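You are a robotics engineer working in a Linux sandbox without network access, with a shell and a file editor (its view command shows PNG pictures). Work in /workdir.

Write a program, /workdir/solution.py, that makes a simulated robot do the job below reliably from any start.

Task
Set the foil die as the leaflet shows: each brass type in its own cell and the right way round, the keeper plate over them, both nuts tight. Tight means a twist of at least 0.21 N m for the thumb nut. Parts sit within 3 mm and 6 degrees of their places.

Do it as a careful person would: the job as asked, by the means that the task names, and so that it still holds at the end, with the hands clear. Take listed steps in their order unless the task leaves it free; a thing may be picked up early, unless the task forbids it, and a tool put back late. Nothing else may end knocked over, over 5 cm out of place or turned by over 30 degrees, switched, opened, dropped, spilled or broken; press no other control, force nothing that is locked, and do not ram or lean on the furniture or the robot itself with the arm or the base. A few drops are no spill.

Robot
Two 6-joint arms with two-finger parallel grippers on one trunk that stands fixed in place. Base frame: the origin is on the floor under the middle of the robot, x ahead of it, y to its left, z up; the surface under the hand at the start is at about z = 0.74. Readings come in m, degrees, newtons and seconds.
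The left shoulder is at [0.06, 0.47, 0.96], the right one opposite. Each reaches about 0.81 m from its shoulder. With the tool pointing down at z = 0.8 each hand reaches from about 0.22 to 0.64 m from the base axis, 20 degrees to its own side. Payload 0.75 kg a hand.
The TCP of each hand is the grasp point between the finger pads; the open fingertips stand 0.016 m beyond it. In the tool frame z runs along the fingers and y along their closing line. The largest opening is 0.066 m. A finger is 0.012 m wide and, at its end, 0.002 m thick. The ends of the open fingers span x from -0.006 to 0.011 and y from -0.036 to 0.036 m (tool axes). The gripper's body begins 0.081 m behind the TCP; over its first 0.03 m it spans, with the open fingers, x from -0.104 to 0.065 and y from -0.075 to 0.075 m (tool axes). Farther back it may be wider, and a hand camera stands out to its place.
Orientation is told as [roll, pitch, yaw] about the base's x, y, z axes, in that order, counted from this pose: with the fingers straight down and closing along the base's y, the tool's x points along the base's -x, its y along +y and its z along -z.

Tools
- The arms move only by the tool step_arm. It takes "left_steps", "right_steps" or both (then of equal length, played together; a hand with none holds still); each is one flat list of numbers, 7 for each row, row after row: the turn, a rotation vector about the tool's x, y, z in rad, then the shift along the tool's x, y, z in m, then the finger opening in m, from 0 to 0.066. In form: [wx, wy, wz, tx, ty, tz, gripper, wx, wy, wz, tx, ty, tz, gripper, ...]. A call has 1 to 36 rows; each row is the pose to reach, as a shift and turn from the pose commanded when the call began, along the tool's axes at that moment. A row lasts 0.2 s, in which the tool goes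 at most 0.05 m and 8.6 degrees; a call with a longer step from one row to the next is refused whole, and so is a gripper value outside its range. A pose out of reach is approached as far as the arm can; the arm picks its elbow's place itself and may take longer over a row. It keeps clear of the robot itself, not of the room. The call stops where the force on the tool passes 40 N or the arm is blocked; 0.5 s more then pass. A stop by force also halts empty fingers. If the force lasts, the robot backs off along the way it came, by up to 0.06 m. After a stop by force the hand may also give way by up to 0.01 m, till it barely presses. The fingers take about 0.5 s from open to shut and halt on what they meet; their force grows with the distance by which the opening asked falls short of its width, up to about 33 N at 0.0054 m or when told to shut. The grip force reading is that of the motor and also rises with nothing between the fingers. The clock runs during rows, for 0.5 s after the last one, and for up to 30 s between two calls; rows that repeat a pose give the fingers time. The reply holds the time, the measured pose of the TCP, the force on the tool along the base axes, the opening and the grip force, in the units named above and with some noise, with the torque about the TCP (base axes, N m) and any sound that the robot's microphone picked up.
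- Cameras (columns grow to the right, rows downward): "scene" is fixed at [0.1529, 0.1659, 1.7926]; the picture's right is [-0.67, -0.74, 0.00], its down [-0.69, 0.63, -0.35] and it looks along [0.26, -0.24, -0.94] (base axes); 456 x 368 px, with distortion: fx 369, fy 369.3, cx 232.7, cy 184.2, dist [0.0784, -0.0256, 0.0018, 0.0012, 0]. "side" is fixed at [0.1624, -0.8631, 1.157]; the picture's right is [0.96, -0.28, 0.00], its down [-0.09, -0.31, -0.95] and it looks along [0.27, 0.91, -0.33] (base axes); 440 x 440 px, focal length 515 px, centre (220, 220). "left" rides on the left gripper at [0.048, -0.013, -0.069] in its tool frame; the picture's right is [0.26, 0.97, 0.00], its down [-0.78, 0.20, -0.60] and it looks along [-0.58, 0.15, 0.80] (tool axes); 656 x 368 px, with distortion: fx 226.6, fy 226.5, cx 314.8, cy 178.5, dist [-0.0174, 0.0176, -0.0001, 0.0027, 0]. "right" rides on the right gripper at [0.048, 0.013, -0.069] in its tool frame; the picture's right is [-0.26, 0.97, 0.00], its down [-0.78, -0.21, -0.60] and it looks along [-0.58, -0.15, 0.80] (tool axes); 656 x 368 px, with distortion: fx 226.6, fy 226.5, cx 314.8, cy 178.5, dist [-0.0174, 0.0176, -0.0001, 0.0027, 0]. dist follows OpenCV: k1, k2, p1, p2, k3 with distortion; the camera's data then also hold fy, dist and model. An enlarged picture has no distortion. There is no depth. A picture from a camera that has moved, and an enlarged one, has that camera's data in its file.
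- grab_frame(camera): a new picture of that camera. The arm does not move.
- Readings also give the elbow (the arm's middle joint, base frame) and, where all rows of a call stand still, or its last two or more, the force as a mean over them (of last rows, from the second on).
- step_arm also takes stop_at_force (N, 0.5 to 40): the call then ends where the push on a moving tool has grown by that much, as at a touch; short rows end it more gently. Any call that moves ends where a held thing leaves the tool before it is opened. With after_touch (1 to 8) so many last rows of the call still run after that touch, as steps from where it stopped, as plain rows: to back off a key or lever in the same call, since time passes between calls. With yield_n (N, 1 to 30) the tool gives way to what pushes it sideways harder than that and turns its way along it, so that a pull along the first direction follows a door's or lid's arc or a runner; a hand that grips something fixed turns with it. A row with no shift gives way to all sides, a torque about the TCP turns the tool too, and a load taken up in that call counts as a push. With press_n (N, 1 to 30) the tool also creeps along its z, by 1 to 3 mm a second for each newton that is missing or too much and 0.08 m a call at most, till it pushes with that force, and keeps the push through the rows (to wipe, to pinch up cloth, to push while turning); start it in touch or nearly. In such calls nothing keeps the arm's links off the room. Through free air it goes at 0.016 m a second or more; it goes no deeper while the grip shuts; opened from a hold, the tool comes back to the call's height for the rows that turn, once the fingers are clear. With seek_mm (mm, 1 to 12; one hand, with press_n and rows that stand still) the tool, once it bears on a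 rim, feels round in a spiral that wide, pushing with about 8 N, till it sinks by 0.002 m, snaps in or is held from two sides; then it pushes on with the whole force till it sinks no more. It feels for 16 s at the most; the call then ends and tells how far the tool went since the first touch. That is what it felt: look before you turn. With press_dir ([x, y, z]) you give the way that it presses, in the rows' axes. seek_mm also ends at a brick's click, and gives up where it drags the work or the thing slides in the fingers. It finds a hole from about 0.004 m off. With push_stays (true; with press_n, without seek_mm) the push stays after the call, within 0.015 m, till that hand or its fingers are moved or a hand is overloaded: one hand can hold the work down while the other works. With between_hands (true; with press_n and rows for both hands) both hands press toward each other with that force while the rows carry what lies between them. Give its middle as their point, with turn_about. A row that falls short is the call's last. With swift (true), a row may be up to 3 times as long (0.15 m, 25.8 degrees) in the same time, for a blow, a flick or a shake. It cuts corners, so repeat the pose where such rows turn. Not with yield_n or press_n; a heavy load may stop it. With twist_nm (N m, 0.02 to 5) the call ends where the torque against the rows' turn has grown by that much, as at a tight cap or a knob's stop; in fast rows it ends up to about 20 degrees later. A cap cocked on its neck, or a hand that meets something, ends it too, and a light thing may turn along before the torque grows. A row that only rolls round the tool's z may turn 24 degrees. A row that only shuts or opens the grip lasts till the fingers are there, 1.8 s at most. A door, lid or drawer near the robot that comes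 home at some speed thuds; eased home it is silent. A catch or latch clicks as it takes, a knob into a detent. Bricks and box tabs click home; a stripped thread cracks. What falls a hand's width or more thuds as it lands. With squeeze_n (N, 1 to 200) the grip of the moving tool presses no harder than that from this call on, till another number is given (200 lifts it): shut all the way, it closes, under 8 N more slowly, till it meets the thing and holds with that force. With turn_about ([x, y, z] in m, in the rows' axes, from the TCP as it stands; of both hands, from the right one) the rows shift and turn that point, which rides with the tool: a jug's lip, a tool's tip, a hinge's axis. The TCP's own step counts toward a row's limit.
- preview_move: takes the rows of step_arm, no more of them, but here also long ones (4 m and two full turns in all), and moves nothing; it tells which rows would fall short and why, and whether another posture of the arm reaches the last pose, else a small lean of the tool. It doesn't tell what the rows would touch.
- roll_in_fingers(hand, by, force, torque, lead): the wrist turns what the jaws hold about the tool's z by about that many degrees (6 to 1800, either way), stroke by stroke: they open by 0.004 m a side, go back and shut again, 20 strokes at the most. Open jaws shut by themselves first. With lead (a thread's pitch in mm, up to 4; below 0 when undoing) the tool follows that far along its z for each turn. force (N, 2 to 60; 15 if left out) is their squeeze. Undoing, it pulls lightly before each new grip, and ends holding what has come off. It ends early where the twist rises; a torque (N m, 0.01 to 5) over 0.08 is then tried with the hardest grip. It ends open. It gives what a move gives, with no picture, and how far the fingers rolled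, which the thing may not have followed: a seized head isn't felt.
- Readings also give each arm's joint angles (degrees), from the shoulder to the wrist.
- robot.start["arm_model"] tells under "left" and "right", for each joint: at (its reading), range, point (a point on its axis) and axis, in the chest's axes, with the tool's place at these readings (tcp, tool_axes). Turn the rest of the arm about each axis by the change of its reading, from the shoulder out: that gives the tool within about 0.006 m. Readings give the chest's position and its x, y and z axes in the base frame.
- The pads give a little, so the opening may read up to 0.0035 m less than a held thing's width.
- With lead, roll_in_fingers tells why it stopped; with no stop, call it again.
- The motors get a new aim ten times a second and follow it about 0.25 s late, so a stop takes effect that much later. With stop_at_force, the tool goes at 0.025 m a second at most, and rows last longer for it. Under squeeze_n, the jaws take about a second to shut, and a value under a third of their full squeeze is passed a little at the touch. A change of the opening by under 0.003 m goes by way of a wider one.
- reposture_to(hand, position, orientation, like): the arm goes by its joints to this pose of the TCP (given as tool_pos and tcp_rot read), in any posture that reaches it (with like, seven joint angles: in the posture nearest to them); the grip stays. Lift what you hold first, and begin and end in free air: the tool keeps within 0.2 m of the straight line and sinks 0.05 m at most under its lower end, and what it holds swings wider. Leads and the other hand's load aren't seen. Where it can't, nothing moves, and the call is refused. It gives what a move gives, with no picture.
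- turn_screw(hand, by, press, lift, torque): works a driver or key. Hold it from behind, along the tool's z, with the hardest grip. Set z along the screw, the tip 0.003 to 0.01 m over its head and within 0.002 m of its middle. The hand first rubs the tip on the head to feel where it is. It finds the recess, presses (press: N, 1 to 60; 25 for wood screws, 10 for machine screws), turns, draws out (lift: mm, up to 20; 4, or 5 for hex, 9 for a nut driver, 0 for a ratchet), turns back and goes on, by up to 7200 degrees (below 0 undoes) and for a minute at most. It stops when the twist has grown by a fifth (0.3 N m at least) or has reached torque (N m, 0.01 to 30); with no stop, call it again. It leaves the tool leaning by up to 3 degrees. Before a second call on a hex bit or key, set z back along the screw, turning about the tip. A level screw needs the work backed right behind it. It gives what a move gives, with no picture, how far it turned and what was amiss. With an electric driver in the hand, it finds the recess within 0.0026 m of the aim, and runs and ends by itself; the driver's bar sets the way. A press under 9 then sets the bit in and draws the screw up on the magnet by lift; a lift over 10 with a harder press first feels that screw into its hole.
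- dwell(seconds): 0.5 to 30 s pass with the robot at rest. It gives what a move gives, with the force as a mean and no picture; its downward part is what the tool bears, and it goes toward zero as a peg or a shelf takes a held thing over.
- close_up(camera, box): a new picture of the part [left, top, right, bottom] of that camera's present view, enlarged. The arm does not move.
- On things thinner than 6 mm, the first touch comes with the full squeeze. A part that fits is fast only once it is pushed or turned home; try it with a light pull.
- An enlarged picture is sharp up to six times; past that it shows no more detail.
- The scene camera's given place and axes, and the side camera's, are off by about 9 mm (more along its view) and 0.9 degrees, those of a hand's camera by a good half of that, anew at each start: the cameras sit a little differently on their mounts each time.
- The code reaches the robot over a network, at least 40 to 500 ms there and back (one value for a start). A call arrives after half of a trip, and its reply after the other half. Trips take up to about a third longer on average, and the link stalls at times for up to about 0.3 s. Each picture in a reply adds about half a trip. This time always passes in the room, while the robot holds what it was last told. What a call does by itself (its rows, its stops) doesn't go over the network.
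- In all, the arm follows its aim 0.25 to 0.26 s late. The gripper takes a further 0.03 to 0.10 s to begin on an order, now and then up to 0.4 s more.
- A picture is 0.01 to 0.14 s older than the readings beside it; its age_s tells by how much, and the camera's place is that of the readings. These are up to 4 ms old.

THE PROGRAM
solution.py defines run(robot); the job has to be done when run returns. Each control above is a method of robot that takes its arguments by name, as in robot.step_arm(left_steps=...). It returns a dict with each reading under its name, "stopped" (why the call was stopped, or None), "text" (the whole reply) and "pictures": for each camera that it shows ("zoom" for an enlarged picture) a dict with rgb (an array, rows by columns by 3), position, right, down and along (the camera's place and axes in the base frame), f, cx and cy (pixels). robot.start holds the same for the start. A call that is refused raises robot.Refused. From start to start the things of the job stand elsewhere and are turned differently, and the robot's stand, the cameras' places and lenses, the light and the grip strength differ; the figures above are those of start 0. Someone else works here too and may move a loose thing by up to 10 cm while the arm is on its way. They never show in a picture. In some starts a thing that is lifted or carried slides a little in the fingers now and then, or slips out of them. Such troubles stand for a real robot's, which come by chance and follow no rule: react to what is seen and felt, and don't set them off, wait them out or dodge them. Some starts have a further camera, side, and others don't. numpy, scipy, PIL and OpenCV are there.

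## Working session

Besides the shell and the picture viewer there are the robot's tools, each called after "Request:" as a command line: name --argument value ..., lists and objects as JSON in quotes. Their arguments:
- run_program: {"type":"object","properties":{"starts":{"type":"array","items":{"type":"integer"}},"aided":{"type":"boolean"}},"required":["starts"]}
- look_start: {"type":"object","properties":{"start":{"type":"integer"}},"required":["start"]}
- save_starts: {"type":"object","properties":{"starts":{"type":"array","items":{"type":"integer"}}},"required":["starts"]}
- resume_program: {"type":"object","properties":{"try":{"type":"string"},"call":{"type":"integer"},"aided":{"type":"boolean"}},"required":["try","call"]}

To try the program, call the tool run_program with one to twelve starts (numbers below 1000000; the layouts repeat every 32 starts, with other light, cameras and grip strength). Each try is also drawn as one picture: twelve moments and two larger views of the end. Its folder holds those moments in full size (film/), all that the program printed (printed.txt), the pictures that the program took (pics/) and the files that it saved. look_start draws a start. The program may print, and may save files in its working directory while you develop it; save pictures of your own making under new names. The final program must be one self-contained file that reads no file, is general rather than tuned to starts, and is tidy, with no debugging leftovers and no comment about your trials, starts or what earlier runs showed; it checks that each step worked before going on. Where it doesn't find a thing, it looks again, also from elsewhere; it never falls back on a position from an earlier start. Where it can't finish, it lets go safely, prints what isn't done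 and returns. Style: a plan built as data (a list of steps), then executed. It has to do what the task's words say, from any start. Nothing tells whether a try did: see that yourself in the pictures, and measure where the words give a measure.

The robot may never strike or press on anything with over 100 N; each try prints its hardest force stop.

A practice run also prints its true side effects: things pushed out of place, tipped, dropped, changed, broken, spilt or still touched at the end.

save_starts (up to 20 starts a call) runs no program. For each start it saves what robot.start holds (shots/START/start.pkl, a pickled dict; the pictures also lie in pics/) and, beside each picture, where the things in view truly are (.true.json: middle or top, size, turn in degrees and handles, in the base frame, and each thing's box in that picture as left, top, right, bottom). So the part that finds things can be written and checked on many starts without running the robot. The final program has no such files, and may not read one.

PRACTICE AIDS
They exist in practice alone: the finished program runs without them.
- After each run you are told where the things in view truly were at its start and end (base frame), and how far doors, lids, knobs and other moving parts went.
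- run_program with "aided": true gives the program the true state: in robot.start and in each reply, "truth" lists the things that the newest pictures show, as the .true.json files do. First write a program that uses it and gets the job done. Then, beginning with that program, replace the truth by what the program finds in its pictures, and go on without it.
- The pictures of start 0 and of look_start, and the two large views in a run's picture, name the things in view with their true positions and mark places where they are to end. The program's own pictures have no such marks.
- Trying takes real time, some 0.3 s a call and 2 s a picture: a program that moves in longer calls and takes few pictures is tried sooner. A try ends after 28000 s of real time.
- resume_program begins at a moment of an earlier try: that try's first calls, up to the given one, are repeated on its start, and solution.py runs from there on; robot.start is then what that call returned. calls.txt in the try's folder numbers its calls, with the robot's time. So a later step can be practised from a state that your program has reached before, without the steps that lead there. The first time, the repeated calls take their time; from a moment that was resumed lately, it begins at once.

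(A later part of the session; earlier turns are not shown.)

```bash
cd /workdir && cat src/70_types.py; cat whole.py
```

```text
# ---------------------------------------------------------------- gripping and passing on

FINGER_ROOM = 0.014


class Handling(Finding):
    def grip_cost(self, arm, grip, pose, obstacles):
        """How awkward it is for an arm to hold a part at this pose; infinite where it cannot."""
        tool = pose @ grip.hold
        lean = np.arctan2(-tool[2, 0], -tool[2, 2]) / DEG
        if abs(tool[2, 1]) > 0.25 or not -48 < lean < 53:
            return np.inf
        q = arm.joints(tool)
        if q is None or arm.joints(shift(z=HOVER) @ tool) is None:
            return np.inf
        hand = carry(tool, hand_points(grip.width + FINGER_ROOM))
        gap = min(obstacles.gap(hand), obstacles.gap(hand + 0.015 * UP))
        if gap < 0.002:
            return np.inf
        posture = 0.002 * max(0, 40 - q[2] / DEG) ** 2 + 0.1 * q[3] ** 2 + 0.02 * q[5] ** 2
        slant = 0.25 * ((lean - 10) / 40) ** 2 + 0.1 * (lean < -1) + 2 * abs(tool[2, 1])
        failed = sum(norm(other[:3, :3] - tool[:3, :3]) < 0.12 and norm(other[:2, 3] - tool[:2, 3]) < 0.015
                     for other in self.shunned)
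        return posture + slant + 0.15 * (grip.width < 0.02) + 50 * max(0, 0.008 - gap) + failed

    def easiest(self, arm, grip, part, pose, obstacles):
        """The least cost of a grip among the poses that are the same to this part, and that pose."""
        return min(((self.grip_cost(arm, grip, pose @ spin, obstacles), pose @ spin) for spin in part.spins),
                   key=lambda option: option[0])

    def free_spots(self, part):
        """Open places on the mat for putting a part down: one that both arms reach, and one near each."""
        obstacles = Obstacles(self.fixed[1:] + [(other.pose, other.boxes) for other in self.lying(part)])
        grid = np.array([(x, y, TABLE) for x in np.arange(0.26, 0.47, 0.02) for y in np.arange(-0.4, 0.41, 0.02)])
        crowding = np.array([6 * max(0, 0.06 - obstacles.gap(point[None] + 0.005 * UP)) for point in grid])
        return [grid[np.argmin(norm(grid[:, :2] - wish, axis=1) + crowding)]
                for wish in ((0.3, 0), (0.33, 0.18), (0.33, -0.18))]

    def route(self, part, final_cost=None):
        """The first move of the cheapest way to a part's place: arm, grip, and where to put it down (None: there).

        Without a final cost, the part is only to stand upright on a free spot.
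        """
        options = list(itertools.product(self.arms, part.grips))
        obstacles = self.obstacles(part)

        def costs(pose):
            return np.array([self.easiest(*option, part, pose, obstacles)[0] for option in options])

        first = costs(part.pose)
        last = np.array([final_cost(*option) if final_cost else np.inf for option in options])
        if (first + last).min() < 1.5:
            return *options[np.argmin(first + last)], None
        tilts = [np.eye(4)] + part.releases * (not part.upright())
        attitudes = part.attitudes(tilts, 360 if len(tilts) == 1 and part in self.nuts else 20)
        stops = [frame(pos=spot) @ attitude for spot in self.free_spots(part) for attitude in attitudes]
        at_stops = np.array([costs(stop) for stop in stops])
        onward = (1.5 + (at_stops + last).min(1) if final_cost else
                  np.array([tilt_of(stop) if tilt_of(stop) < 25 * DEG else np.inf for stop in stops]))
        for _ in range(3):
            onward = np.minimum(onward, 1.5 + (at_stops + (at_stops + onward[:, None]).min(0)).min(1))
        total = np.vstack([first + at_stops + onward[:, None], first + last])
        if np.isinf(total.min()):
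            raise Trouble(f"no hand can bring the {part.name} to its place")
        stop, option = np.unravel_index(total.argmin(), total.shape)
        if stop == len(stops):
            return *options[option], None
        return *options[option], self.easiest(*options[option], part, stops[stop], obstacles)[1]

    def refind(self, arm, part):
        """Measures a part's pose from the hand above it: by its top if that shows well, else by its shape."""
        for room in (0.012, 0.04) if part.upright() else ():
            view = self.look_at(arm, part, room)
            score, fit = part.read(view, part.pose, room)
            dbg('refind', part.name, round(score, 2), mmdeg(inv(part.pose) @ fit.pose))
            keep('refind ' + part.name, view, fit.pose)
            if score > part.sure:
                part.pose = fit.pose
                return
        for room in (0.006, 0.02) if part.bodies else ():
            view, place = self.look_at(arm, part, 2 * room), part.footing(part.pose)
            score, pose = match_part([view], part, place, part.attitudes_near(part.pose), room, place[2:],
                                     self.lookalikes(part))
            dbg('reshape', part.name, round(score, 2), mmdeg(inv(part.pose) @ pose))
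            keep('reshape ' + part.name, view, pose)
            if score > (CLEAR if part.stands() else FAINT / 2):
                part.pose = pose
                return
        part.lose()
        raise Trouble(f"the {part.name} is not where it was")

    def check_grip(self, arm, part, grip):
        if abs(arm.reading("opening") - (grip.width - 0.0015)) > 0.003:
            raise Trouble(f"the {part.name} is not in the {arm.side} hand")

    def grasp(self, arm, part, grip):
        """Shuts the fingers on a part; False if from close by it turns out to need another grip."""
        _, part.pose = self.easiest(arm, grip, part, part.pose, self.obstacles(part))
        arm.opening = grip.width + FINGER_ROOM
        self.travel(arm, arm.joints(shift(z=HOVER) @ part.pose @ grip.hold))
        planned = part.pose
        self.refind(arm, part)
        if not alike(planned, part.pose, np.inf, 30 * DEG):
            return False
        pose = part.pose @ grip.hold
        if np.isinf(self.grip_cost(arm, grip, part.pose, self.obstacles(part))):
            dbg('needs another grip')
            self.shunned.append(pose)
            return False
        arm.glide(shift(z=0.025) @ pose, pose, step=0.006)
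        arm.settle(pose, 0.0015, 2)
        dbg('at grip', mmdeg(inv(part.pose) @ arm.tool() @ inv(grip.hold)))
        if norm((arm.tool() @ TIP - pose @ TIP)[:3, 3]) > 0.006:
            raise Trouble(f"the fingers do not get round the {part.name}")
        arm.set_opening(0)
        dbg('gripped', arm.reading("opening"), arm.reading("grip_force"))
        self.check_grip(arm, part, grip)
        self.load, self.grip, self.hold, self.origin = part, grip, inv(part.pose) @ arm.tool(), part.pose
        return True

    def load_pose(self, arm):
        return arm.tool() @ inv(self.hold)

    def lift(self, arm):
        arm.weight = self.load.weight
        arm.glide(shift(z=HOVER) @ arm.tool(), step=0.005 if arm.weight else 0.008, hold=2)
        self.check_grip(arm, self.load, self.grip)

    def measure_hold(self, arm):
        """Measures how a part that was picked up standing sits in the fingers."""
        part = self.load
        self.check_grip(arm, part, self.grip)
        part.pose = self.load_pose(arm)
        view = self.look_at(arm, part, 0.004)
        score, fit = part.read(view, part.pose, 0.005, held=True)
        dbg('hold', part.name, round(score, 2), fit.count, round(fit.share, 2), mmdeg(inv(part.pose) @ fit.pose), arm.reading("opening"))
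        keep('hold ' + part.name, view, fit.pose)
        if fit.share > 0.4:
            self.hold = inv(fit.pose) @ arm.tool()

    def let_go(self, arm):
        """Opens the fingers and draws the hand up."""
        self.load.pose = self.load_pose(arm)
        arm.set_opening(max(self.grip.width, arm.reading("opening")) + 0.008)
        self.load, arm.weight = None, 0
        arm.glide(shift(z=0.015) @ arm.tool(), shift(z=0.04) @ arm.tool(), step=0.007, hold=2)

    def put_down(self, arm, pose, measure):
        part = self.load
        self.travel(arm, arm.joints(shift(z=HOVER) @ pose @ self.hold, 0))
        if measure:
            self.measure_hold(arm)
        arm.glide(shift(z=0.006) @ pose @ self.hold, step=0.008, hold=0)
        arm.glide(shift(z=-0.002 if measure else -0.004) @ pose @ self.hold, step=0.003, free=False)
        dbg('put', mmdeg(inv(pose) @ self.load_pose(arm)))
        self.let_go(arm)
        part.pose = frame(pose[:3, :3], (*part.pose[:2, 3], pose[2, 3]))

    def best_grip_cost(self, part, pose):
        obstacles = self.obstacles(part)
        return min(self.easiest(arm, grip, part, pose, obstacles)[0] for arm in self.arms for grip in part.grips)

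    def strokes(self, part):
        """The free slides of a part, first those after which it is easiest to grip."""
        obstacles, points, strokes = self.obstacles(part), carry(part.pose, part.points) + 0.003 * UP, []
        for heading, length in itertools.product(np.arange(0, 360, 15) * DEG, (0.03, 0.06)):
            stroke = length * turn(2, heading)[:3, 0]
            gaps = [obstacles.gap(points + stage) for stage in np.linspace(0, stroke, 7)]
            if min(gaps) > min(gaps[0], 0.001) - 0.001:
                goal = frame(pos=stroke) @ part.pose
                strokes.append((min(3, self.best_grip_cost(part, goal)) + 5 * length + abs(goal[0, 3] - 0.35), stroke))
        return [stroke for _, stroke in sorted(strokes, key=lambda option: option[0])]

    def pushers(self, part, stroke):
        """Ways to push a part with the shut fingertips: each with its cost, arm, first tool pose and travel."""
        obstacles, itself = self.obstacles(part), Obstacles([(part.pose, part.boxes)])
        foot, way = part.footing(part.pose), stroke / norm(stroke)
        rear = foot + 0.006 * UP + ((carry(part.pose, part.points) - foot) @ way).min() * way
        slants = [(0, 0), *itertools.product(range(0, 360, 45), (18, 34))]
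        for (heading, lean), roll, back in itertools.product(slants, range(0, 360, 30), (0.005, 0.009, 0.014, 0.02)):
            tool = frame(pos=rear - back * way) @ leaning(heading * DEG, lean * DEG, roll * DEG) @ inv(TIP)
            hand, stages = carry(tool, hand_points(0)), [HOVER * UP, 0.015 * UP, *np.linspace(0, stroke + back * way, 5)]
            gap = min(itself.gap(hand), *(obstacles.gap(hand + stage) for stage in stages))
            for arm in self.arms:
                if gap > 0.0005 and all(arm.joints(frame(pos=stage) @ tool) is not None for stage in stages):
                    yield arm.stretch(tool) - 1000 * min(gap, 0.003) + 10 * back + lean / 100, arm, tool, stages[-1]

    def nudge(self, part):
        """Pushes a part out into the open."""
        for stroke in self.strokes(part):
            options = list(self.pushers(part, stroke))
            if options:
                break
        else:
            raise Trouble(f"the fingers find no room by the {part.name}")
        _, arm, tool, push = min(options, key=lambda option: option[0])
        dbg('NUDGE', part.name, _, arm.side, push * 1000, tool[:3, 2])
        arm.opening = 0
        self.travel(arm, arm.joints(shift(z=HOVER) @ tool))
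        arm.glide(shift(z=0.02) @ tool, tool)
        arm.glide(frame(pos=push) @ tool, step=0.003, free=False)
        arm.glide(frame(pos=0.9 * push) @ tool, frame(pos=0.9 * push + HOVER * UP) @ tool, step=0.006, hold=2)
        part.pose = frame(pos=0.9 * stroke) @ part.pose
        self.inspect(part)

    def make_room(self, part):
        """Frees a part that no grip reaches: takes away a loose neighbour, or else pushes the part itself."""
        def distance(other):
            return norm((other.pose - part.pose)[:2, 3])

        for other in sorted(self.lying(part), key=distance):
            if (other is not self.keeper and not other.done and distance(other) < 0.06
                    and np.isfinite(self.best_grip_cost(other, other.pose))):
                return self.bring(other)
        self.nudge(part)

    def bring(self, part, final_cost=None):
        """Stands a part up and passes it on until a hand holds it with a grip that serves, and gives that arm.

        Without a final cost, the part is left standing on a free spot.
        """
        if part.pose is None:
            self.hunt(part)
        elif part in self.nuts:
            self.inspect(part)
        for _ in range(10):
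            if np.isinf(self.best_grip_cost(part, part.pose)):
                self.make_room(part)
                continue
            stood = part.stands()
            arm, grip, stop = self.route(part, final_cost if stood else None)
            dbg('MOVE', part.name, arm.side, 'lean', round(grip.lean / DEG), grip.width, part.pose[:3, 3], round(tilt_of(part.pose) / DEG), None if stop is None else (stop[:2, 3], round(yaw_of(stop) / DEG), round(tilt_of(stop) / DEG)))
            if not self.grasp(arm, part, grip):
                continue
            self.lift(arm)
            if stop is None:
                return arm
            self.put_down(arm, stop, measure=stood)
            if not stood:
                self.inspect(part)
            if not final_cost and part.stands():
                return None
        raise Trouble(f"the {part.name} does not come to its place")


# ---------------------------------------------------------------- setting the types

class Typesetting(Handling):
    def seat(self, cell):
        return self.die @ shift(*CELLS[cell], -CELL_DEPTH)

    def entry(self, arm, aside, height, slant):
        """A type's pose over its seat, slanting so that its corner toward the robot and the arm's side is lowest."""
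        sign = SIGN[arm.side]
        return (shift(-aside, sign * aside, CELL_DEPTH + height) @ turn(0, -sign * slant * 7 * DEG)
                @ turn(1, -slant * 4 * DEG))

    def setting_cost(self, cell, obstacles, arm, grip):
        """Types go in held by their ends, with the hand's camera on the arm's own side."""
        sign, side = SIGN[arm.side], grip.hold[1, 0]
        if not 0 <= grip.lean < 36 * DEG or abs(side) < 0.5 or (side * sign < 0 and SETTING[cell] not in EITHER_WAY_ROUND):
            return np.inf
        neighbour = carry(self.seat(cell), (0, sign * CELL_PITCH, 0))
        crowded = any(part.done and norm(part.pose[:3, 3] - neighbour) < 0.005 for part in self.types)
        pose = self.seat(cell) @ shift(z=0.003) @ turn(2, np.pi * (side * sign < 0))
        return self.grip_cost(arm, grip, pose, obstacles) + crowded * (max(0, grip.lean / DEG - 12) / 8) ** 2

    def measure_die(self, arm):
        """The die's pose as this arm sees it from where it is now."""
        view = arm.look(carry(self.die, DIE_CORNERS), 0)
        for part in self.lying(self.keeper) + [self.load]:
            view.hide(carry(part.pose, part.points))
        fit = Fit([view], self.die, die_model, spread(1, 1, 0.25, 0.25), (6, 4, 3, 2))
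        dbg('die', fit.count, round(fit.share, 2), mmdeg(inv(self.die) @ fit.pose))
        keep('die', view, fit.pose)
        return fit.pose if fit.share > 0.4 else self.die

    def insert(self, arm, cell, aside):
        """Dips the type's lowest corner into the cell, slides it to the walls, and rights it as it sinks.

        Gives the seat as this arm sees it, or None if the type stays on the rim.
        """
        self.travel(arm, arm.joints(self.seat(cell) @ self.entry(arm, 0, 0.034, 1) @ self.hold, 0))
        self.measure_hold(arm)
        seat = self.measure_die(arm) @ inv(self.die) @ self.seat(cell)

        def tool(aside, height, slant):
            return seat @ self.entry(arm, aside * MM, height * MM, slant) @ self.hold

        def height():
            return (inv(seat) @ self.load_pose(arm))[2, 3]

        arm.glide(tool(aside, 22, 1), tool(aside, 5, 1), step=0.005, hold=3)
        dbg('entry', mmdeg(inv(seat) @ self.load_pose(arm)))
        if height() > CELL_DEPTH + 0.013:
            raise Trouble(f"something is in the way of the {self.load.name}")
        arm.settle(tool(aside, 5, 1), 0.0013)
        arm.glide(tool(aside, -1.5, 1), step=0.002, free=False)
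        dbg('down ', mmdeg(inv(seat) @ self.load_pose(arm)), arm.reading("contact_force"))
        arm.glide(tool(1.6, -4, 1), step=0.001, free=False)
        dbg('slide', mmdeg(inv(seat) @ self.load_pose(arm)), arm.reading("contact_force"))
        arm.glide(tool(0.6, -7, 0.4), tool(0, -9, 0), step=0.002, free=False)
        dbg('home ', mmdeg(inv(seat) @ self.load_pose(arm)), arm.reading("contact_force"))
        if height() < 0.004:
            return seat
        arm.glide(tool(0, 30, 0), step=0.005)
        return None

    def set_type(self, cell):
        part = self.types[cell]
        if part.done:
            return
        arm = self.bring(part, functools.partial(self.setting_cost, cell, Obstacles(self.fixed)))
        if self.hold[1, 0] * SIGN[arm.side] < 0:
            self.hold = turn(2, np.pi) @ self.hold
        for aside in (-1.2, -2, -0.6, -2.6):
            seat = self.insert(arm, cell, aside)
            if seat is not None:
                break
        else:
            raise Trouble(f"the {part.name} does not go into its cell")
        self.let_go(arm)
        part.pose = seat
        view = self.look_at(arm, part, 0.006)
        score, _, fit = read_type(view, seat, 0.005, (part.name,), (0,), spread(2, 3, 3, 2))
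        dbg('seated', part.name, round(score, 2), fit.count, round(fit.share, 2), mmdeg(inv(seat) @ fit.pose))
        keep('seated ' + part.name, view, fit.pose)
        if score < 0.85 or not alike(seat, fit.pose, 0.003, 4 * DEG):
            raise Trouble(f"the {part.name} does not sit in its cell")
        part.pose, part.done = self.seat(cell), True

    def check_types(self):
        """Sets what is not set, and reads the whole die: each glyph must show at its place from every side."""
        for cell in range(len(CELLS)):
            self.set_type(cell)
        faces = [self.seat(cell) @ shift(z=FACE) for cell in range(len(CELLS))]
        right, wrong = np.zeros(len(faces)), np.zeros(len(faces))
        for view in self.views_round([face[:3, 3] for face in faces], 0.02, (0.2, 0.26)):
            keep('check', view)
            matches = [match_turned(view, "red", face, (0.016, 0.013), 0.0003, glyph_template(glyph, 0.0003), (-0.03, 0, 0.03))[0]
                       for glyph, face in zip(SETTING, faces)]
            offsets = np.array([(pose - face)[:2, 3] for (_, pose), face in zip(matches, faces)])
            shown = np.array([view.sees(view.pixels(carry(face, box_corners((-0.01, -0.008, 0), (0.01, 0.008, 0))))).all() for face in faces])
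            good = (np.array([score for score, _ in matches]) > 0.7) & (norm(offsets - np.median(offsets, 0), axis=1) < 0.0022)
            dbg('check', np.array([score for score, _ in matches]), shown * 1, norm(offsets - np.median(offsets, 0), axis=1) * 1000, np.median(offsets, 0) * 1000)
            right, wrong = right + (shown & good), wrong + (shown & ~good)
        amiss = list(itertools.compress(self.types, wrong > right))
        for part in amiss:
            part.lose()
        if amiss:
            raise Trouble("out of place: " + ", ".join(part.name for part in amiss))
```

```bash
cd /workdir && cat src/80_keeper.py src/85_nuts.py src/90_plan.py
```

```text
# ---------------------------------------------------------------- the keeper

# Where to aim, in mm, try after try, when something is to go over a stud.
SEARCH = [(0, 0), (-2, 0), (0, 2), (0, -2), (2, 0), (-2.5, 2.5), (-2.5, -2.5), (2.5, 2.5), (2.5, -2.5), (-4, 0)]
# How far from the shoulder the wrist may be for gripping the keeper, and for lifting it.
GRIP_REACH, LIFT_REACH = 0.58, 0.567


class Covering(Typesetting):
    def keeper_seat(self):
        return self.die @ shift(z=KEEPER_THICKNESS)

    def inspect_keeper(self):
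        """Measures from three sides how the keeper lies."""
        keeper = self.keeper
        if keeper.pose is None:
            self.find_keeper()
        views = self.views_round(carry(keeper.pose, keeper.points), 0.015, (0.2, 0.26, 0.32))
        if views:
            pose, shares = fit_keeper([self.mask_types(view) for view in views], keeper.pose)
            dbg('inspect keeper', np.array(shares), mmdeg(inv(self.keeper_seat()) @ pose))
            for view in views: keep('inspect keeper', view, pose)
            if np.mean(shares) > 0.3:
                keeper.pose = pose
                return
        keeper.lose()
        raise Trouble("the keeper is not where it was")

    def pull(self, arm, grip, pose, reach, least=0.0):
        """The shortest slide of the keeper, back and toward the arm, that brings the wrist within this reach."""
        pulls = [(-back, aside * SIGN[arm.side], 0) for back in np.arange(0, 0.05, 0.002) for aside in np.arange(0, 0.13, 0.002)]

        def awkward(pull):
            slid = frame(pos=self.die[:3, :3] @ pull) @ pose
            gap = carry(inv(self.die) @ slid, self.keeper.points)[:, 0].min() - DIE_HALF[0]
            return (8 * max(0, arm.stretch(slid @ grip.hold) - reach) + 20 * max(0, 0.007 - gap)
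                    + norm(pull) + 8 * max(0, least - norm(pull)))

        return self.die[:3, :3] @ min(pulls, key=awkward)

    def clear_keeper_way(self, arm):
        """Moves aside the nuts that the keeper could meet as it slides toward this arm."""
        keeper = self.keeper
        pull = self.pull(arm, keeper.grips[-2], keeper.pose, LIFT_REACH - 0.015)
        way = Obstacles([(frame(pos=pull * part) @ keeper.pose, keeper.boxes) for part in (0, 0.5, 1)])
        for nut in self.nuts:
            if norm(pull) and nut.pose is not None and way.gap(carry(nut.pose, nut.points)) < 0.012:
                self.bring(nut)

    def draw_keeper(self, arm, depth):
        """Hooks the shut fingers into the short window and slides the keeper toward the arm, clear of the die."""
        keeper, sign = self.keeper, SIGN[arm.side]

        def tool(x, y, z):
            tip = carry(keeper.pose, (x, y * sign, z))
            return frame(pos=tip) @ leaning(arm.heading(tip), lean) @ inv(TIP)

        for lean in np.arange(0, 46, 3) * DEG:
            if arm.joints(tool(-0.026, 0, -depth), 1.6) is not None and arm.joints(tool(-0.026, 0, 0.05), 1.6) is not None:
                break
        arm.opening = 0.04
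        self.travel(arm, arm.joints(tool(-0.026, 0.02, 0.05), 0))
        self.refind(arm, keeper)
        pull = self.pull(arm, keeper.grips[-2], keeper.pose, GRIP_REACH, least=0.012) @ keeper.pose[:3, :3]
        back, aside = np.clip((-pull[0], sign * pull[1]), 0, 0.045)
        y = min(0.042, 0.043 * aside / max(back, 0.001))
        dbg('draw lean', lean / DEG, 'pull', back, aside, y)
        arm.opening = 0
        arm.glide(tool(-0.027, 0.8 * y, 0.02), tool(-0.027, 0.8 * y, -depth))
        dbg('hooked', mmdeg(inv(keeper.pose) @ arm.tool() @ TIP), arm.reading("contact_force"))
        arm.glide(tool(-0.034, y, -depth - 0.001), tool(-0.035 - back, y + aside, -depth - 0.002), step=0.003, free=False)
        dbg('drawn', mmdeg(inv(keeper.pose) @ arm.tool() @ TIP), arm.reading("contact_force"))
        arm.glide(*(tool(-0.03 - back, 0.9 * y + aside, z) for z in (0, 0.05)), step=0.006, hold=2)
        keeper.pose = keeper.pose @ shift(-back, sign * aside)
        self.inspect_keeper()

    def keeper_cost(self, arm, grip):
        obstacles, poses = self.obstacles(self.keeper), (self.keeper.pose, shift(z=0.01) @ self.keeper_seat())
        return sum(self.grip_cost(arm, grip, pose, obstacles)
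                   + weight * max(0, arm.stretch(pose @ grip.hold) - LIFT_REACH + 0.007)
                   for pose, weight in zip(poses, (20, 60)))

    def grasp_keeper(self):
        """Grips the keeper by the ends of its handle, after drawing it into reach if need be; gives the arm."""
        for depth in (0.006, 0.006, 0.006, 0.003, 0.007, 0.003):
            arm, grip = min(itertools.product(self.arms, self.keeper.grips), key=lambda option: self.keeper_cost(*option))
            dbg('KEEPER', arm.side, 'lean', round(grip.lean / DEG), self.keeper_cost(arm, grip))
            if np.isinf(self.keeper_cost(arm, grip)):
                arm, grip = self.nearer_arm(self.keeper.pose[:3, 3]), None
            self.clear_keeper_way(arm)
            if grip is None:
                self.draw_keeper(arm, depth)
            elif self.grasp(arm, self.keeper, grip):
                return arm
        raise Trouble("the keeper does not come into reach")

    def lift_keeper(self, arm):
        """A stretched arm cannot bear the keeper, so it slides it nearer on its rack until a trial lift works."""
        arm.weight = self.keeper.weight
        for reach in (LIFT_REACH, LIFT_REACH - 0.015, LIFT_REACH - 0.03):
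            if arm.stretch(self.origin @ self.hold) > reach:
                squared = frame(turn(2, yaw_of(self.die) - yaw_of(self.origin))[:3, :3] @ self.origin[:3, :3], self.origin[:3, 3])
                self.origin = frame(pos=self.pull(arm, self.grip, squared, reach)) @ squared
                arm.glide(self.origin @ self.hold, step=0.003, free=False)
                dbg('slid', mmdeg(inv(self.origin) @ self.load_pose(arm)), mmdeg(inv(self.keeper_seat()) @ self.origin), arm.reading("contact_force"))
            low = arm.tool()[2, 3]
            arm.glide(shift(z=0.015) @ self.origin @ self.hold, step=0.004, free=False)
            dbg('trial lift', round(arm.stretch(self.origin @ self.hold), 3), (arm.tool()[2, 3] - low) * 1000)
            if arm.tool()[2, 3] - low > 0.006:
                return self.lift(arm)
            arm.glide(self.origin @ self.hold, step=0.004, free=False)
        raise Trouble("the keeper does not rise")

    def slip_over_studs(self, arm, aim):
        """Feels one hole onto its stud, swings the other over the second stud, and lowers; False if it hangs."""
        sign = SIGN[arm.side]
        stud = self.keeper_seat() @ shift(0, sign * STUDS[0][1], STUD_HEIGHT)
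        start = stud @ shift((aim[0] - 0.6) * MM, sign * (aim[1] + 0.4) * MM)

        def tool(z, slant=0.0, swing=0.0, x=0.0, y=0.0):
            return (start @ flat(x * MM, y * MM, z * MM, sign * swing * DEG) @ turn(0, -sign * slant * DEG)
                    @ shift(y=-sign * STUDS[0][1]) @ self.hold)

        def sunk():
            """How far each hole lies below the studs' tops."""
            holes = carry(inv(stud) @ self.load_pose(arm), [(0, sign * y, 0) for _, y in STUDS])
            dbg('  holes', holes[0] * 1000, holes[1] * 1000 + (0, sign * 242, 0))
            return -holes[:, 2]

        arm.glide(tool(4, 2.5))
        arm.settle(tool(4, 2.5), 0.001, 2)
        circle = [tool(-4.5, 2.5, x=2.5 * np.cos(a), y=2.5 * np.sin(a)) for a in np.arange(9) * np.pi / 4]
        arm.glide(tool(-4.5, 2.5), *circle, tool(-5.5, 2.5), step=0.003, free=False)
        if sunk()[0] > 0.002:
            start = stud
            for swing in (1, -1.4):
                arm.glide(tool(-5, 1, -1.2 * swing), tool(-6, 0, -1.2 * swing), tool(-7, 0, 2 * swing),
                          tool(-8, 0, -3 * swing), tool(-9), step=0.0012, free=False)
                arm.glide(tool(-12), step=0.002, free=False)
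                if sunk().min() > 0.007:
                    return True
                arm.glide(tool(-4, 2.5), step=0.002, free=False)
        arm.glide(tool(14), step=0.003, free=False)
        return False

    def put_keeper_on(self, arm):
        seat = self.keeper_seat()
        arm.glide(shift(z=STUD_HEIGHT + 0.02) @ seat @ self.hold, step=0.012)
        for aim in SEARCH:
            self.measure_hold(arm)
            if self.slip_over_studs(arm, aim):
                break
        else:
            raise Trouble("the keeper does not go over the studs")
        obstacles, hand = self.obstacles(), hand_points(self.grip.width + 0.008)
        drop = next((z for z in np.arange(1, 8) * MM if obstacles.gap(carry(shift(z=z) @ seat @ self.hold, hand)) > 0.002), 0.008)
        arm.glide(shift(z=drop) @ seat @ self.hold, step=0.002, free=False)
        dbg('release', drop, mmdeg(inv(seat) @ self.load_pose(arm)))
        self.let_go(arm)
        self.keeper.pose = seat

    def lay_keeper(self):
        for _ in range(4):
            self.inspect_keeper()
            if alike(self.keeper.pose, self.keeper_seat(), 0.003, 1.5 * DEG):
                self.keeper.pose, self.keeper.done = self.keeper_seat(), True
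                return
            arm = self.grasp_keeper()
            self.lift_keeper(arm)
            self.put_keeper_on(arm)
        raise Trouble("the keeper does not lie flat on the die")


# ---------------------------------------------------------------- the nuts

LEAD_IN, SEATED = 0.0074, 0.0055
# Twists in N m as the wrist reads them, its friction included.
RESISTING, HARD, FULL = 0.14, 0.24, 0.4


def is_tight(twists):
    """Whether the wrist has felt the full twist, or a weaker grip has slipped again and again at a hard one."""
    return max(twists) >= FULL or sum(twist >= HARD for twist in twists) >= 5


class Fastening(Covering):
    def stud_top(self, stud):
        return self.die @ shift(*STUDS[stud], STUD_HEIGHT)

    def on_stud(self, stud, obstacles, arm, grip):
        """The cost of holding a nut on its stud with this grip, and the nut's best pose there."""
        return self.easiest(arm, grip, self.nuts[stud], self.stud_top(stud) @ shift(z=-LEAD_IN), obstacles)

    def slip_on_stud(self, arm, stud):
        top, yaw = self.stud_top(stud), yaw_of(inv(self.die) @ self.on_stud(stud, self.obstacles(), arm, self.grip)[1])

        def tool(x, y, z):
            return top @ flat(x * MM, y * MM, z * MM, yaw) @ self.hold

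        self.travel(arm, arm.joints(tool(0, 0, 25), 0))
        for x, y in SEARCH:
            self.measure_hold(arm)
            arm.glide(tool(x, y, 3))
            arm.settle(tool(x, y, 3), 0.0008, 2)
            dbg('  above', mmdeg(inv(top) @ self.load_pose(arm))[:3])
            circle = [tool(x + 1.5 * np.cos(a), y + 1.5 * np.sin(a), -3) for a in np.arange(7) * np.pi / 3]
            arm.glide(tool(x, y, -2), *circle, tool(x, y, -7), step=0.002, free=False)
            dbg('  down ', mmdeg(inv(top) @ self.load_pose(arm))[:3])
            if (inv(top) @ self.load_pose(arm))[2, 3] < -0.0035:
                return self.let_go(arm)
            arm.glide(tool(x, y, 15), free=False)
        raise Trouble("the nut does not go on its stud")

    def start_nut(self, stud):
        """Puts a nut on its stud, unless it is there."""
        nut, top = self.nuts[stud], self.stud_top(stud)
        if nut.pose is None:
            self.hunt(nut)
        if tilt_of(nut.pose) > 10 * DEG or norm((nut.pose - top)[:2, 3]) > 0.004:
            obstacles = self.obstacles(nut)
            arm = self.bring(nut, lambda *option: self.on_stud(stud, obstacles, *option)[0])
            self.slip_on_stud(arm, stud)
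            nut.pose = top @ shift(z=-LEAD_IN)
            self.measure_nut(arm, stud)
        nut.pose, nut.done = top @ shift(z=(nut.pose - top)[2, 3]), True

    def measure_nut(self, arm, stud):
        """Measures how high a nut's sole stands over the keeper."""
        nut, seat = self.nuts[stud], self.keeper_seat() @ shift(*STUDS[stud])
        view = self.look_at(arm, nut, 0.008)
        score, fit = read_nut(view, nut.pose, 0.006, spread(0.6, 3, 0.6, 0.1))
        miss = (inv(seat) @ fit.pose)[:3, 3]
        dbg('  nut', round(score, 2), fit.count, round(fit.share, 2), miss * 1000)
        keep('nut', view, fit.pose)
        if score < nut.sure or norm(miss[:2]) > 0.005:
            nut.lose()
            raise Trouble("the nut is not seen on its stud")
        nut.pose = seat @ shift(z=miss[2])
        return miss[2]

    def plan_stroke(self, stud):
        """The arm and its holds on a nut, first to last, that make the longest stroke.

        An arm that cannot stand over the stud slants, always so that its wrist keeps its distance from the shoulder.
        """
        seat = self.keeper_seat() @ shift(*STUDS[stud])
        obstacles, hand, options = self.obstacles(self.nuts[stud]), hand_points(0.04), []
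        for arm, slant in itertools.product(self.arms, range(0, 28, 3)):
            stroke, last = [], None
            for yaw in np.arange(357, -360, -6) * DEG:
                lean = np.arctan(np.tan(slant * DEG) / np.cos(yaw))
                hold = (shift(z=0.0135) @ leaning(arm.heading(seat[:3, 3]) - yaw_of(seat) + yaw, lean)
                        @ shift(z=0.0065) @ inv(TIP))
                q = arm.joints(seat @ hold, 1.3)
                if abs(lean) > 30 * DEG or obstacles.gap(carry(seat @ hold, hand)) < 0.002:
                    q = None
                if q is None or last is None or abs(q - last).max() > 20 * DEG:
                    stroke = []
                stroke, last = stroke + [hold], q
                options.append((len(stroke) - slant / 5, arm, stroke))
        _, arm, stroke = max(options, key=lambda option: option[0])
        if len(stroke) < 7:
            raise Trouble("no hand can turn the nut")
        return arm, [shift(z=-PITCH * k / 60) @ hold for k, hold in enumerate(stroke)]

    def turn_nut(self, arm, poses, twists):
        """Carries the gripped nut through these poses, one at a time once it resists, and notes the twists felt.

        Gives how many poses were reached.
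        """
        done = 0
        while done < len(poses) and abs(arm.reading("opening") - 2 * NUT_RADIUS) < 0.005 and not is_tight(twists):
            step = poses[done:done + (1 if not done or max(twists[-5:]) > RESISTING else 3)]
            arm.glide(*step, step=0.015, hold=2, free=False)
            twists.append(-np.dot(arm.reading("torque"), arm.tool()[:3, 2]))
            done += len(step)
            dbg('    twist', done, round(twists[-1], 2), mmdeg(inv(step[-1]) @ arm.tool()), arm.reading("opening"), arm.reading("grip_force"), arm.reading("contact_force"))
        return done

    def tighten(self, stud):
        """Runs a nut down stroke by stroke, and turns it until the wrist feels it tight."""
        self.start_nut(stud)
        nut, above, twists = self.nuts[stud], shift(z=0.035), [0]
        arm, stroke = self.plan_stroke(stud)
        dbg('STROKES', arm.side, len(stroke), [round(tilt_of(hold @ FINGERS_DOWN) / DEG) for hold in stroke[::3]])
        arm.opening = 0.039
        self.travel(arm, arm.joints(above @ nut.pose @ stroke[0], 0))
        self.measure_nut(arm, stud)
        for _ in range(10 * 60 // (len(stroke) - 1)):
            poses = [nut.pose @ hold for hold in stroke]
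            arm.glide(poses[0])
            arm.settle(poses[0], 0.002, 2)
            arm.set_opening(0)
            done = self.turn_nut(arm, poses[1:], twists)
            arm.set_opening(0.039)
            arm.glide(above @ poses[done], step=0.008, hold=0)
            arm.glide(*(above @ pose for pose in poses[done::-1]), step=0.015)
            if self.measure_nut(arm, stud) > SEATED:
                twists = [0]
            elif is_tight(twists):
                return
        raise Trouble("the nut is not tight")


# ---------------------------------------------------------------- the plan

Step = collections.namedtuple("Step", "title action arguments", defaults=[()])
CELL_GROUPS = ([4, 5, 6, 7], [0, 1, 2, 3], [8, 9, 10, 11, 12])
ATTEMPTS = 7


class Job(Fastening):
    def free_hand(self):
        """Puts back what the working hand still holds, opens it and draws it up."""
        arm, part = self.working, self.load
        if arm is None:
            return
        self.shunned.append(arm.tool())
        clear = shift(z=np.clip(TABLE + 0.09 - (arm.tool() @ TIP)[2, 3], 0, HOVER))
        if part and arm.reading("opening") > 0.008:
            if not alike(self.load_pose(arm), self.origin, 0.006, 5 * DEG):
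                arm.glide(clear @ arm.tool(), step=0.005, hold=2)
                self.put_down(arm, self.origin, measure=False)
            else:
                self.let_go(arm)
        else:
            if part:
                part.pose = self.load_pose(arm)
                part.lose()
            self.load, arm.weight = None, 0
            if arm.reading("opening") > 0.008 and not arm.opening:
                arm.set_opening(min(arm.reading("opening") + 0.01, OPEN))
            arm.glide(clear @ arm.tool(), step=0.006, hold=2)
        arm.take_stock()

    def recover(self):
        self.free_hand()
        if self.board is not None:
            self.survey()
            keep('recover', self.overlook(self.die[:3, 3], 0.25))

    def withdraw(self):
        for _ in range(3):
                self.free_hand()
                return self.clear_hands()

    def preparation(self):
        return [Step("find the die", self.find_die), Step("find the keeper", self.find_keeper),
                Step("find the leaflet", self.find_leaflet), Step("find the types and nuts", self.survey),
                *(Step(f"calibrate the {arm.side} arm", self.calibrate, (arm,)) for arm in self.arms)]

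    def work(self):
        """Within each group the cells nearest the robot's middle come first, so that each arm works toward itself."""
        cells = [cell for group in CELL_GROUPS for cell in sorted(group, key=lambda cell: abs(self.seat(cell)[1, 3]))]
        return [*(Step(f"set the {SETTING[cell]} in cell {cell + 1}", self.set_type, (cell,)) for cell in cells),
                Step("check the types", self.check_types), Step("lay the keeper", self.lay_keeper),
                Step("start the left nut", self.start_nut, (0,)), Step("start the right nut", self.start_nut, (1,)),
                Step("tighten the left nut", self.tighten, (0,)), Step("tighten the right nut", self.tighten, (1,)),
                Step("clear the hands", self.clear_hands)]

    def execute(self, plan):
        """Runs the steps in order, recovering and trying again after trouble; gives the steps that are not done."""
        for number, step in enumerate(plan):
            for attempt in range(ATTEMPTS):
                checkpoint(self, (step.title, attempt))
                try:
                    if attempt:
                        self.recover()
                    step.action(*step.arguments)
                    break
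                except Exception as trouble:
                    dbg('TROUBLE', step.title, trouble if isinstance(trouble, (Trouble, self.robot.Refused)) else 'BUG ' + _tb.format_exc())
                    print(f"{step.title}: {trouble}")
            else:
                self.withdraw()
                return plan[number:]
        return []


def run(robot):
    job = Job(robot)
    left = job.execute(job.preparation())
    if left:
        print(f"Nothing is set: could not {left[0].title}.")
        return
    left = job.execute(job.work())
    print("Not done: " + "; ".join(step.title for step in left) if left else "The die is set.")
```

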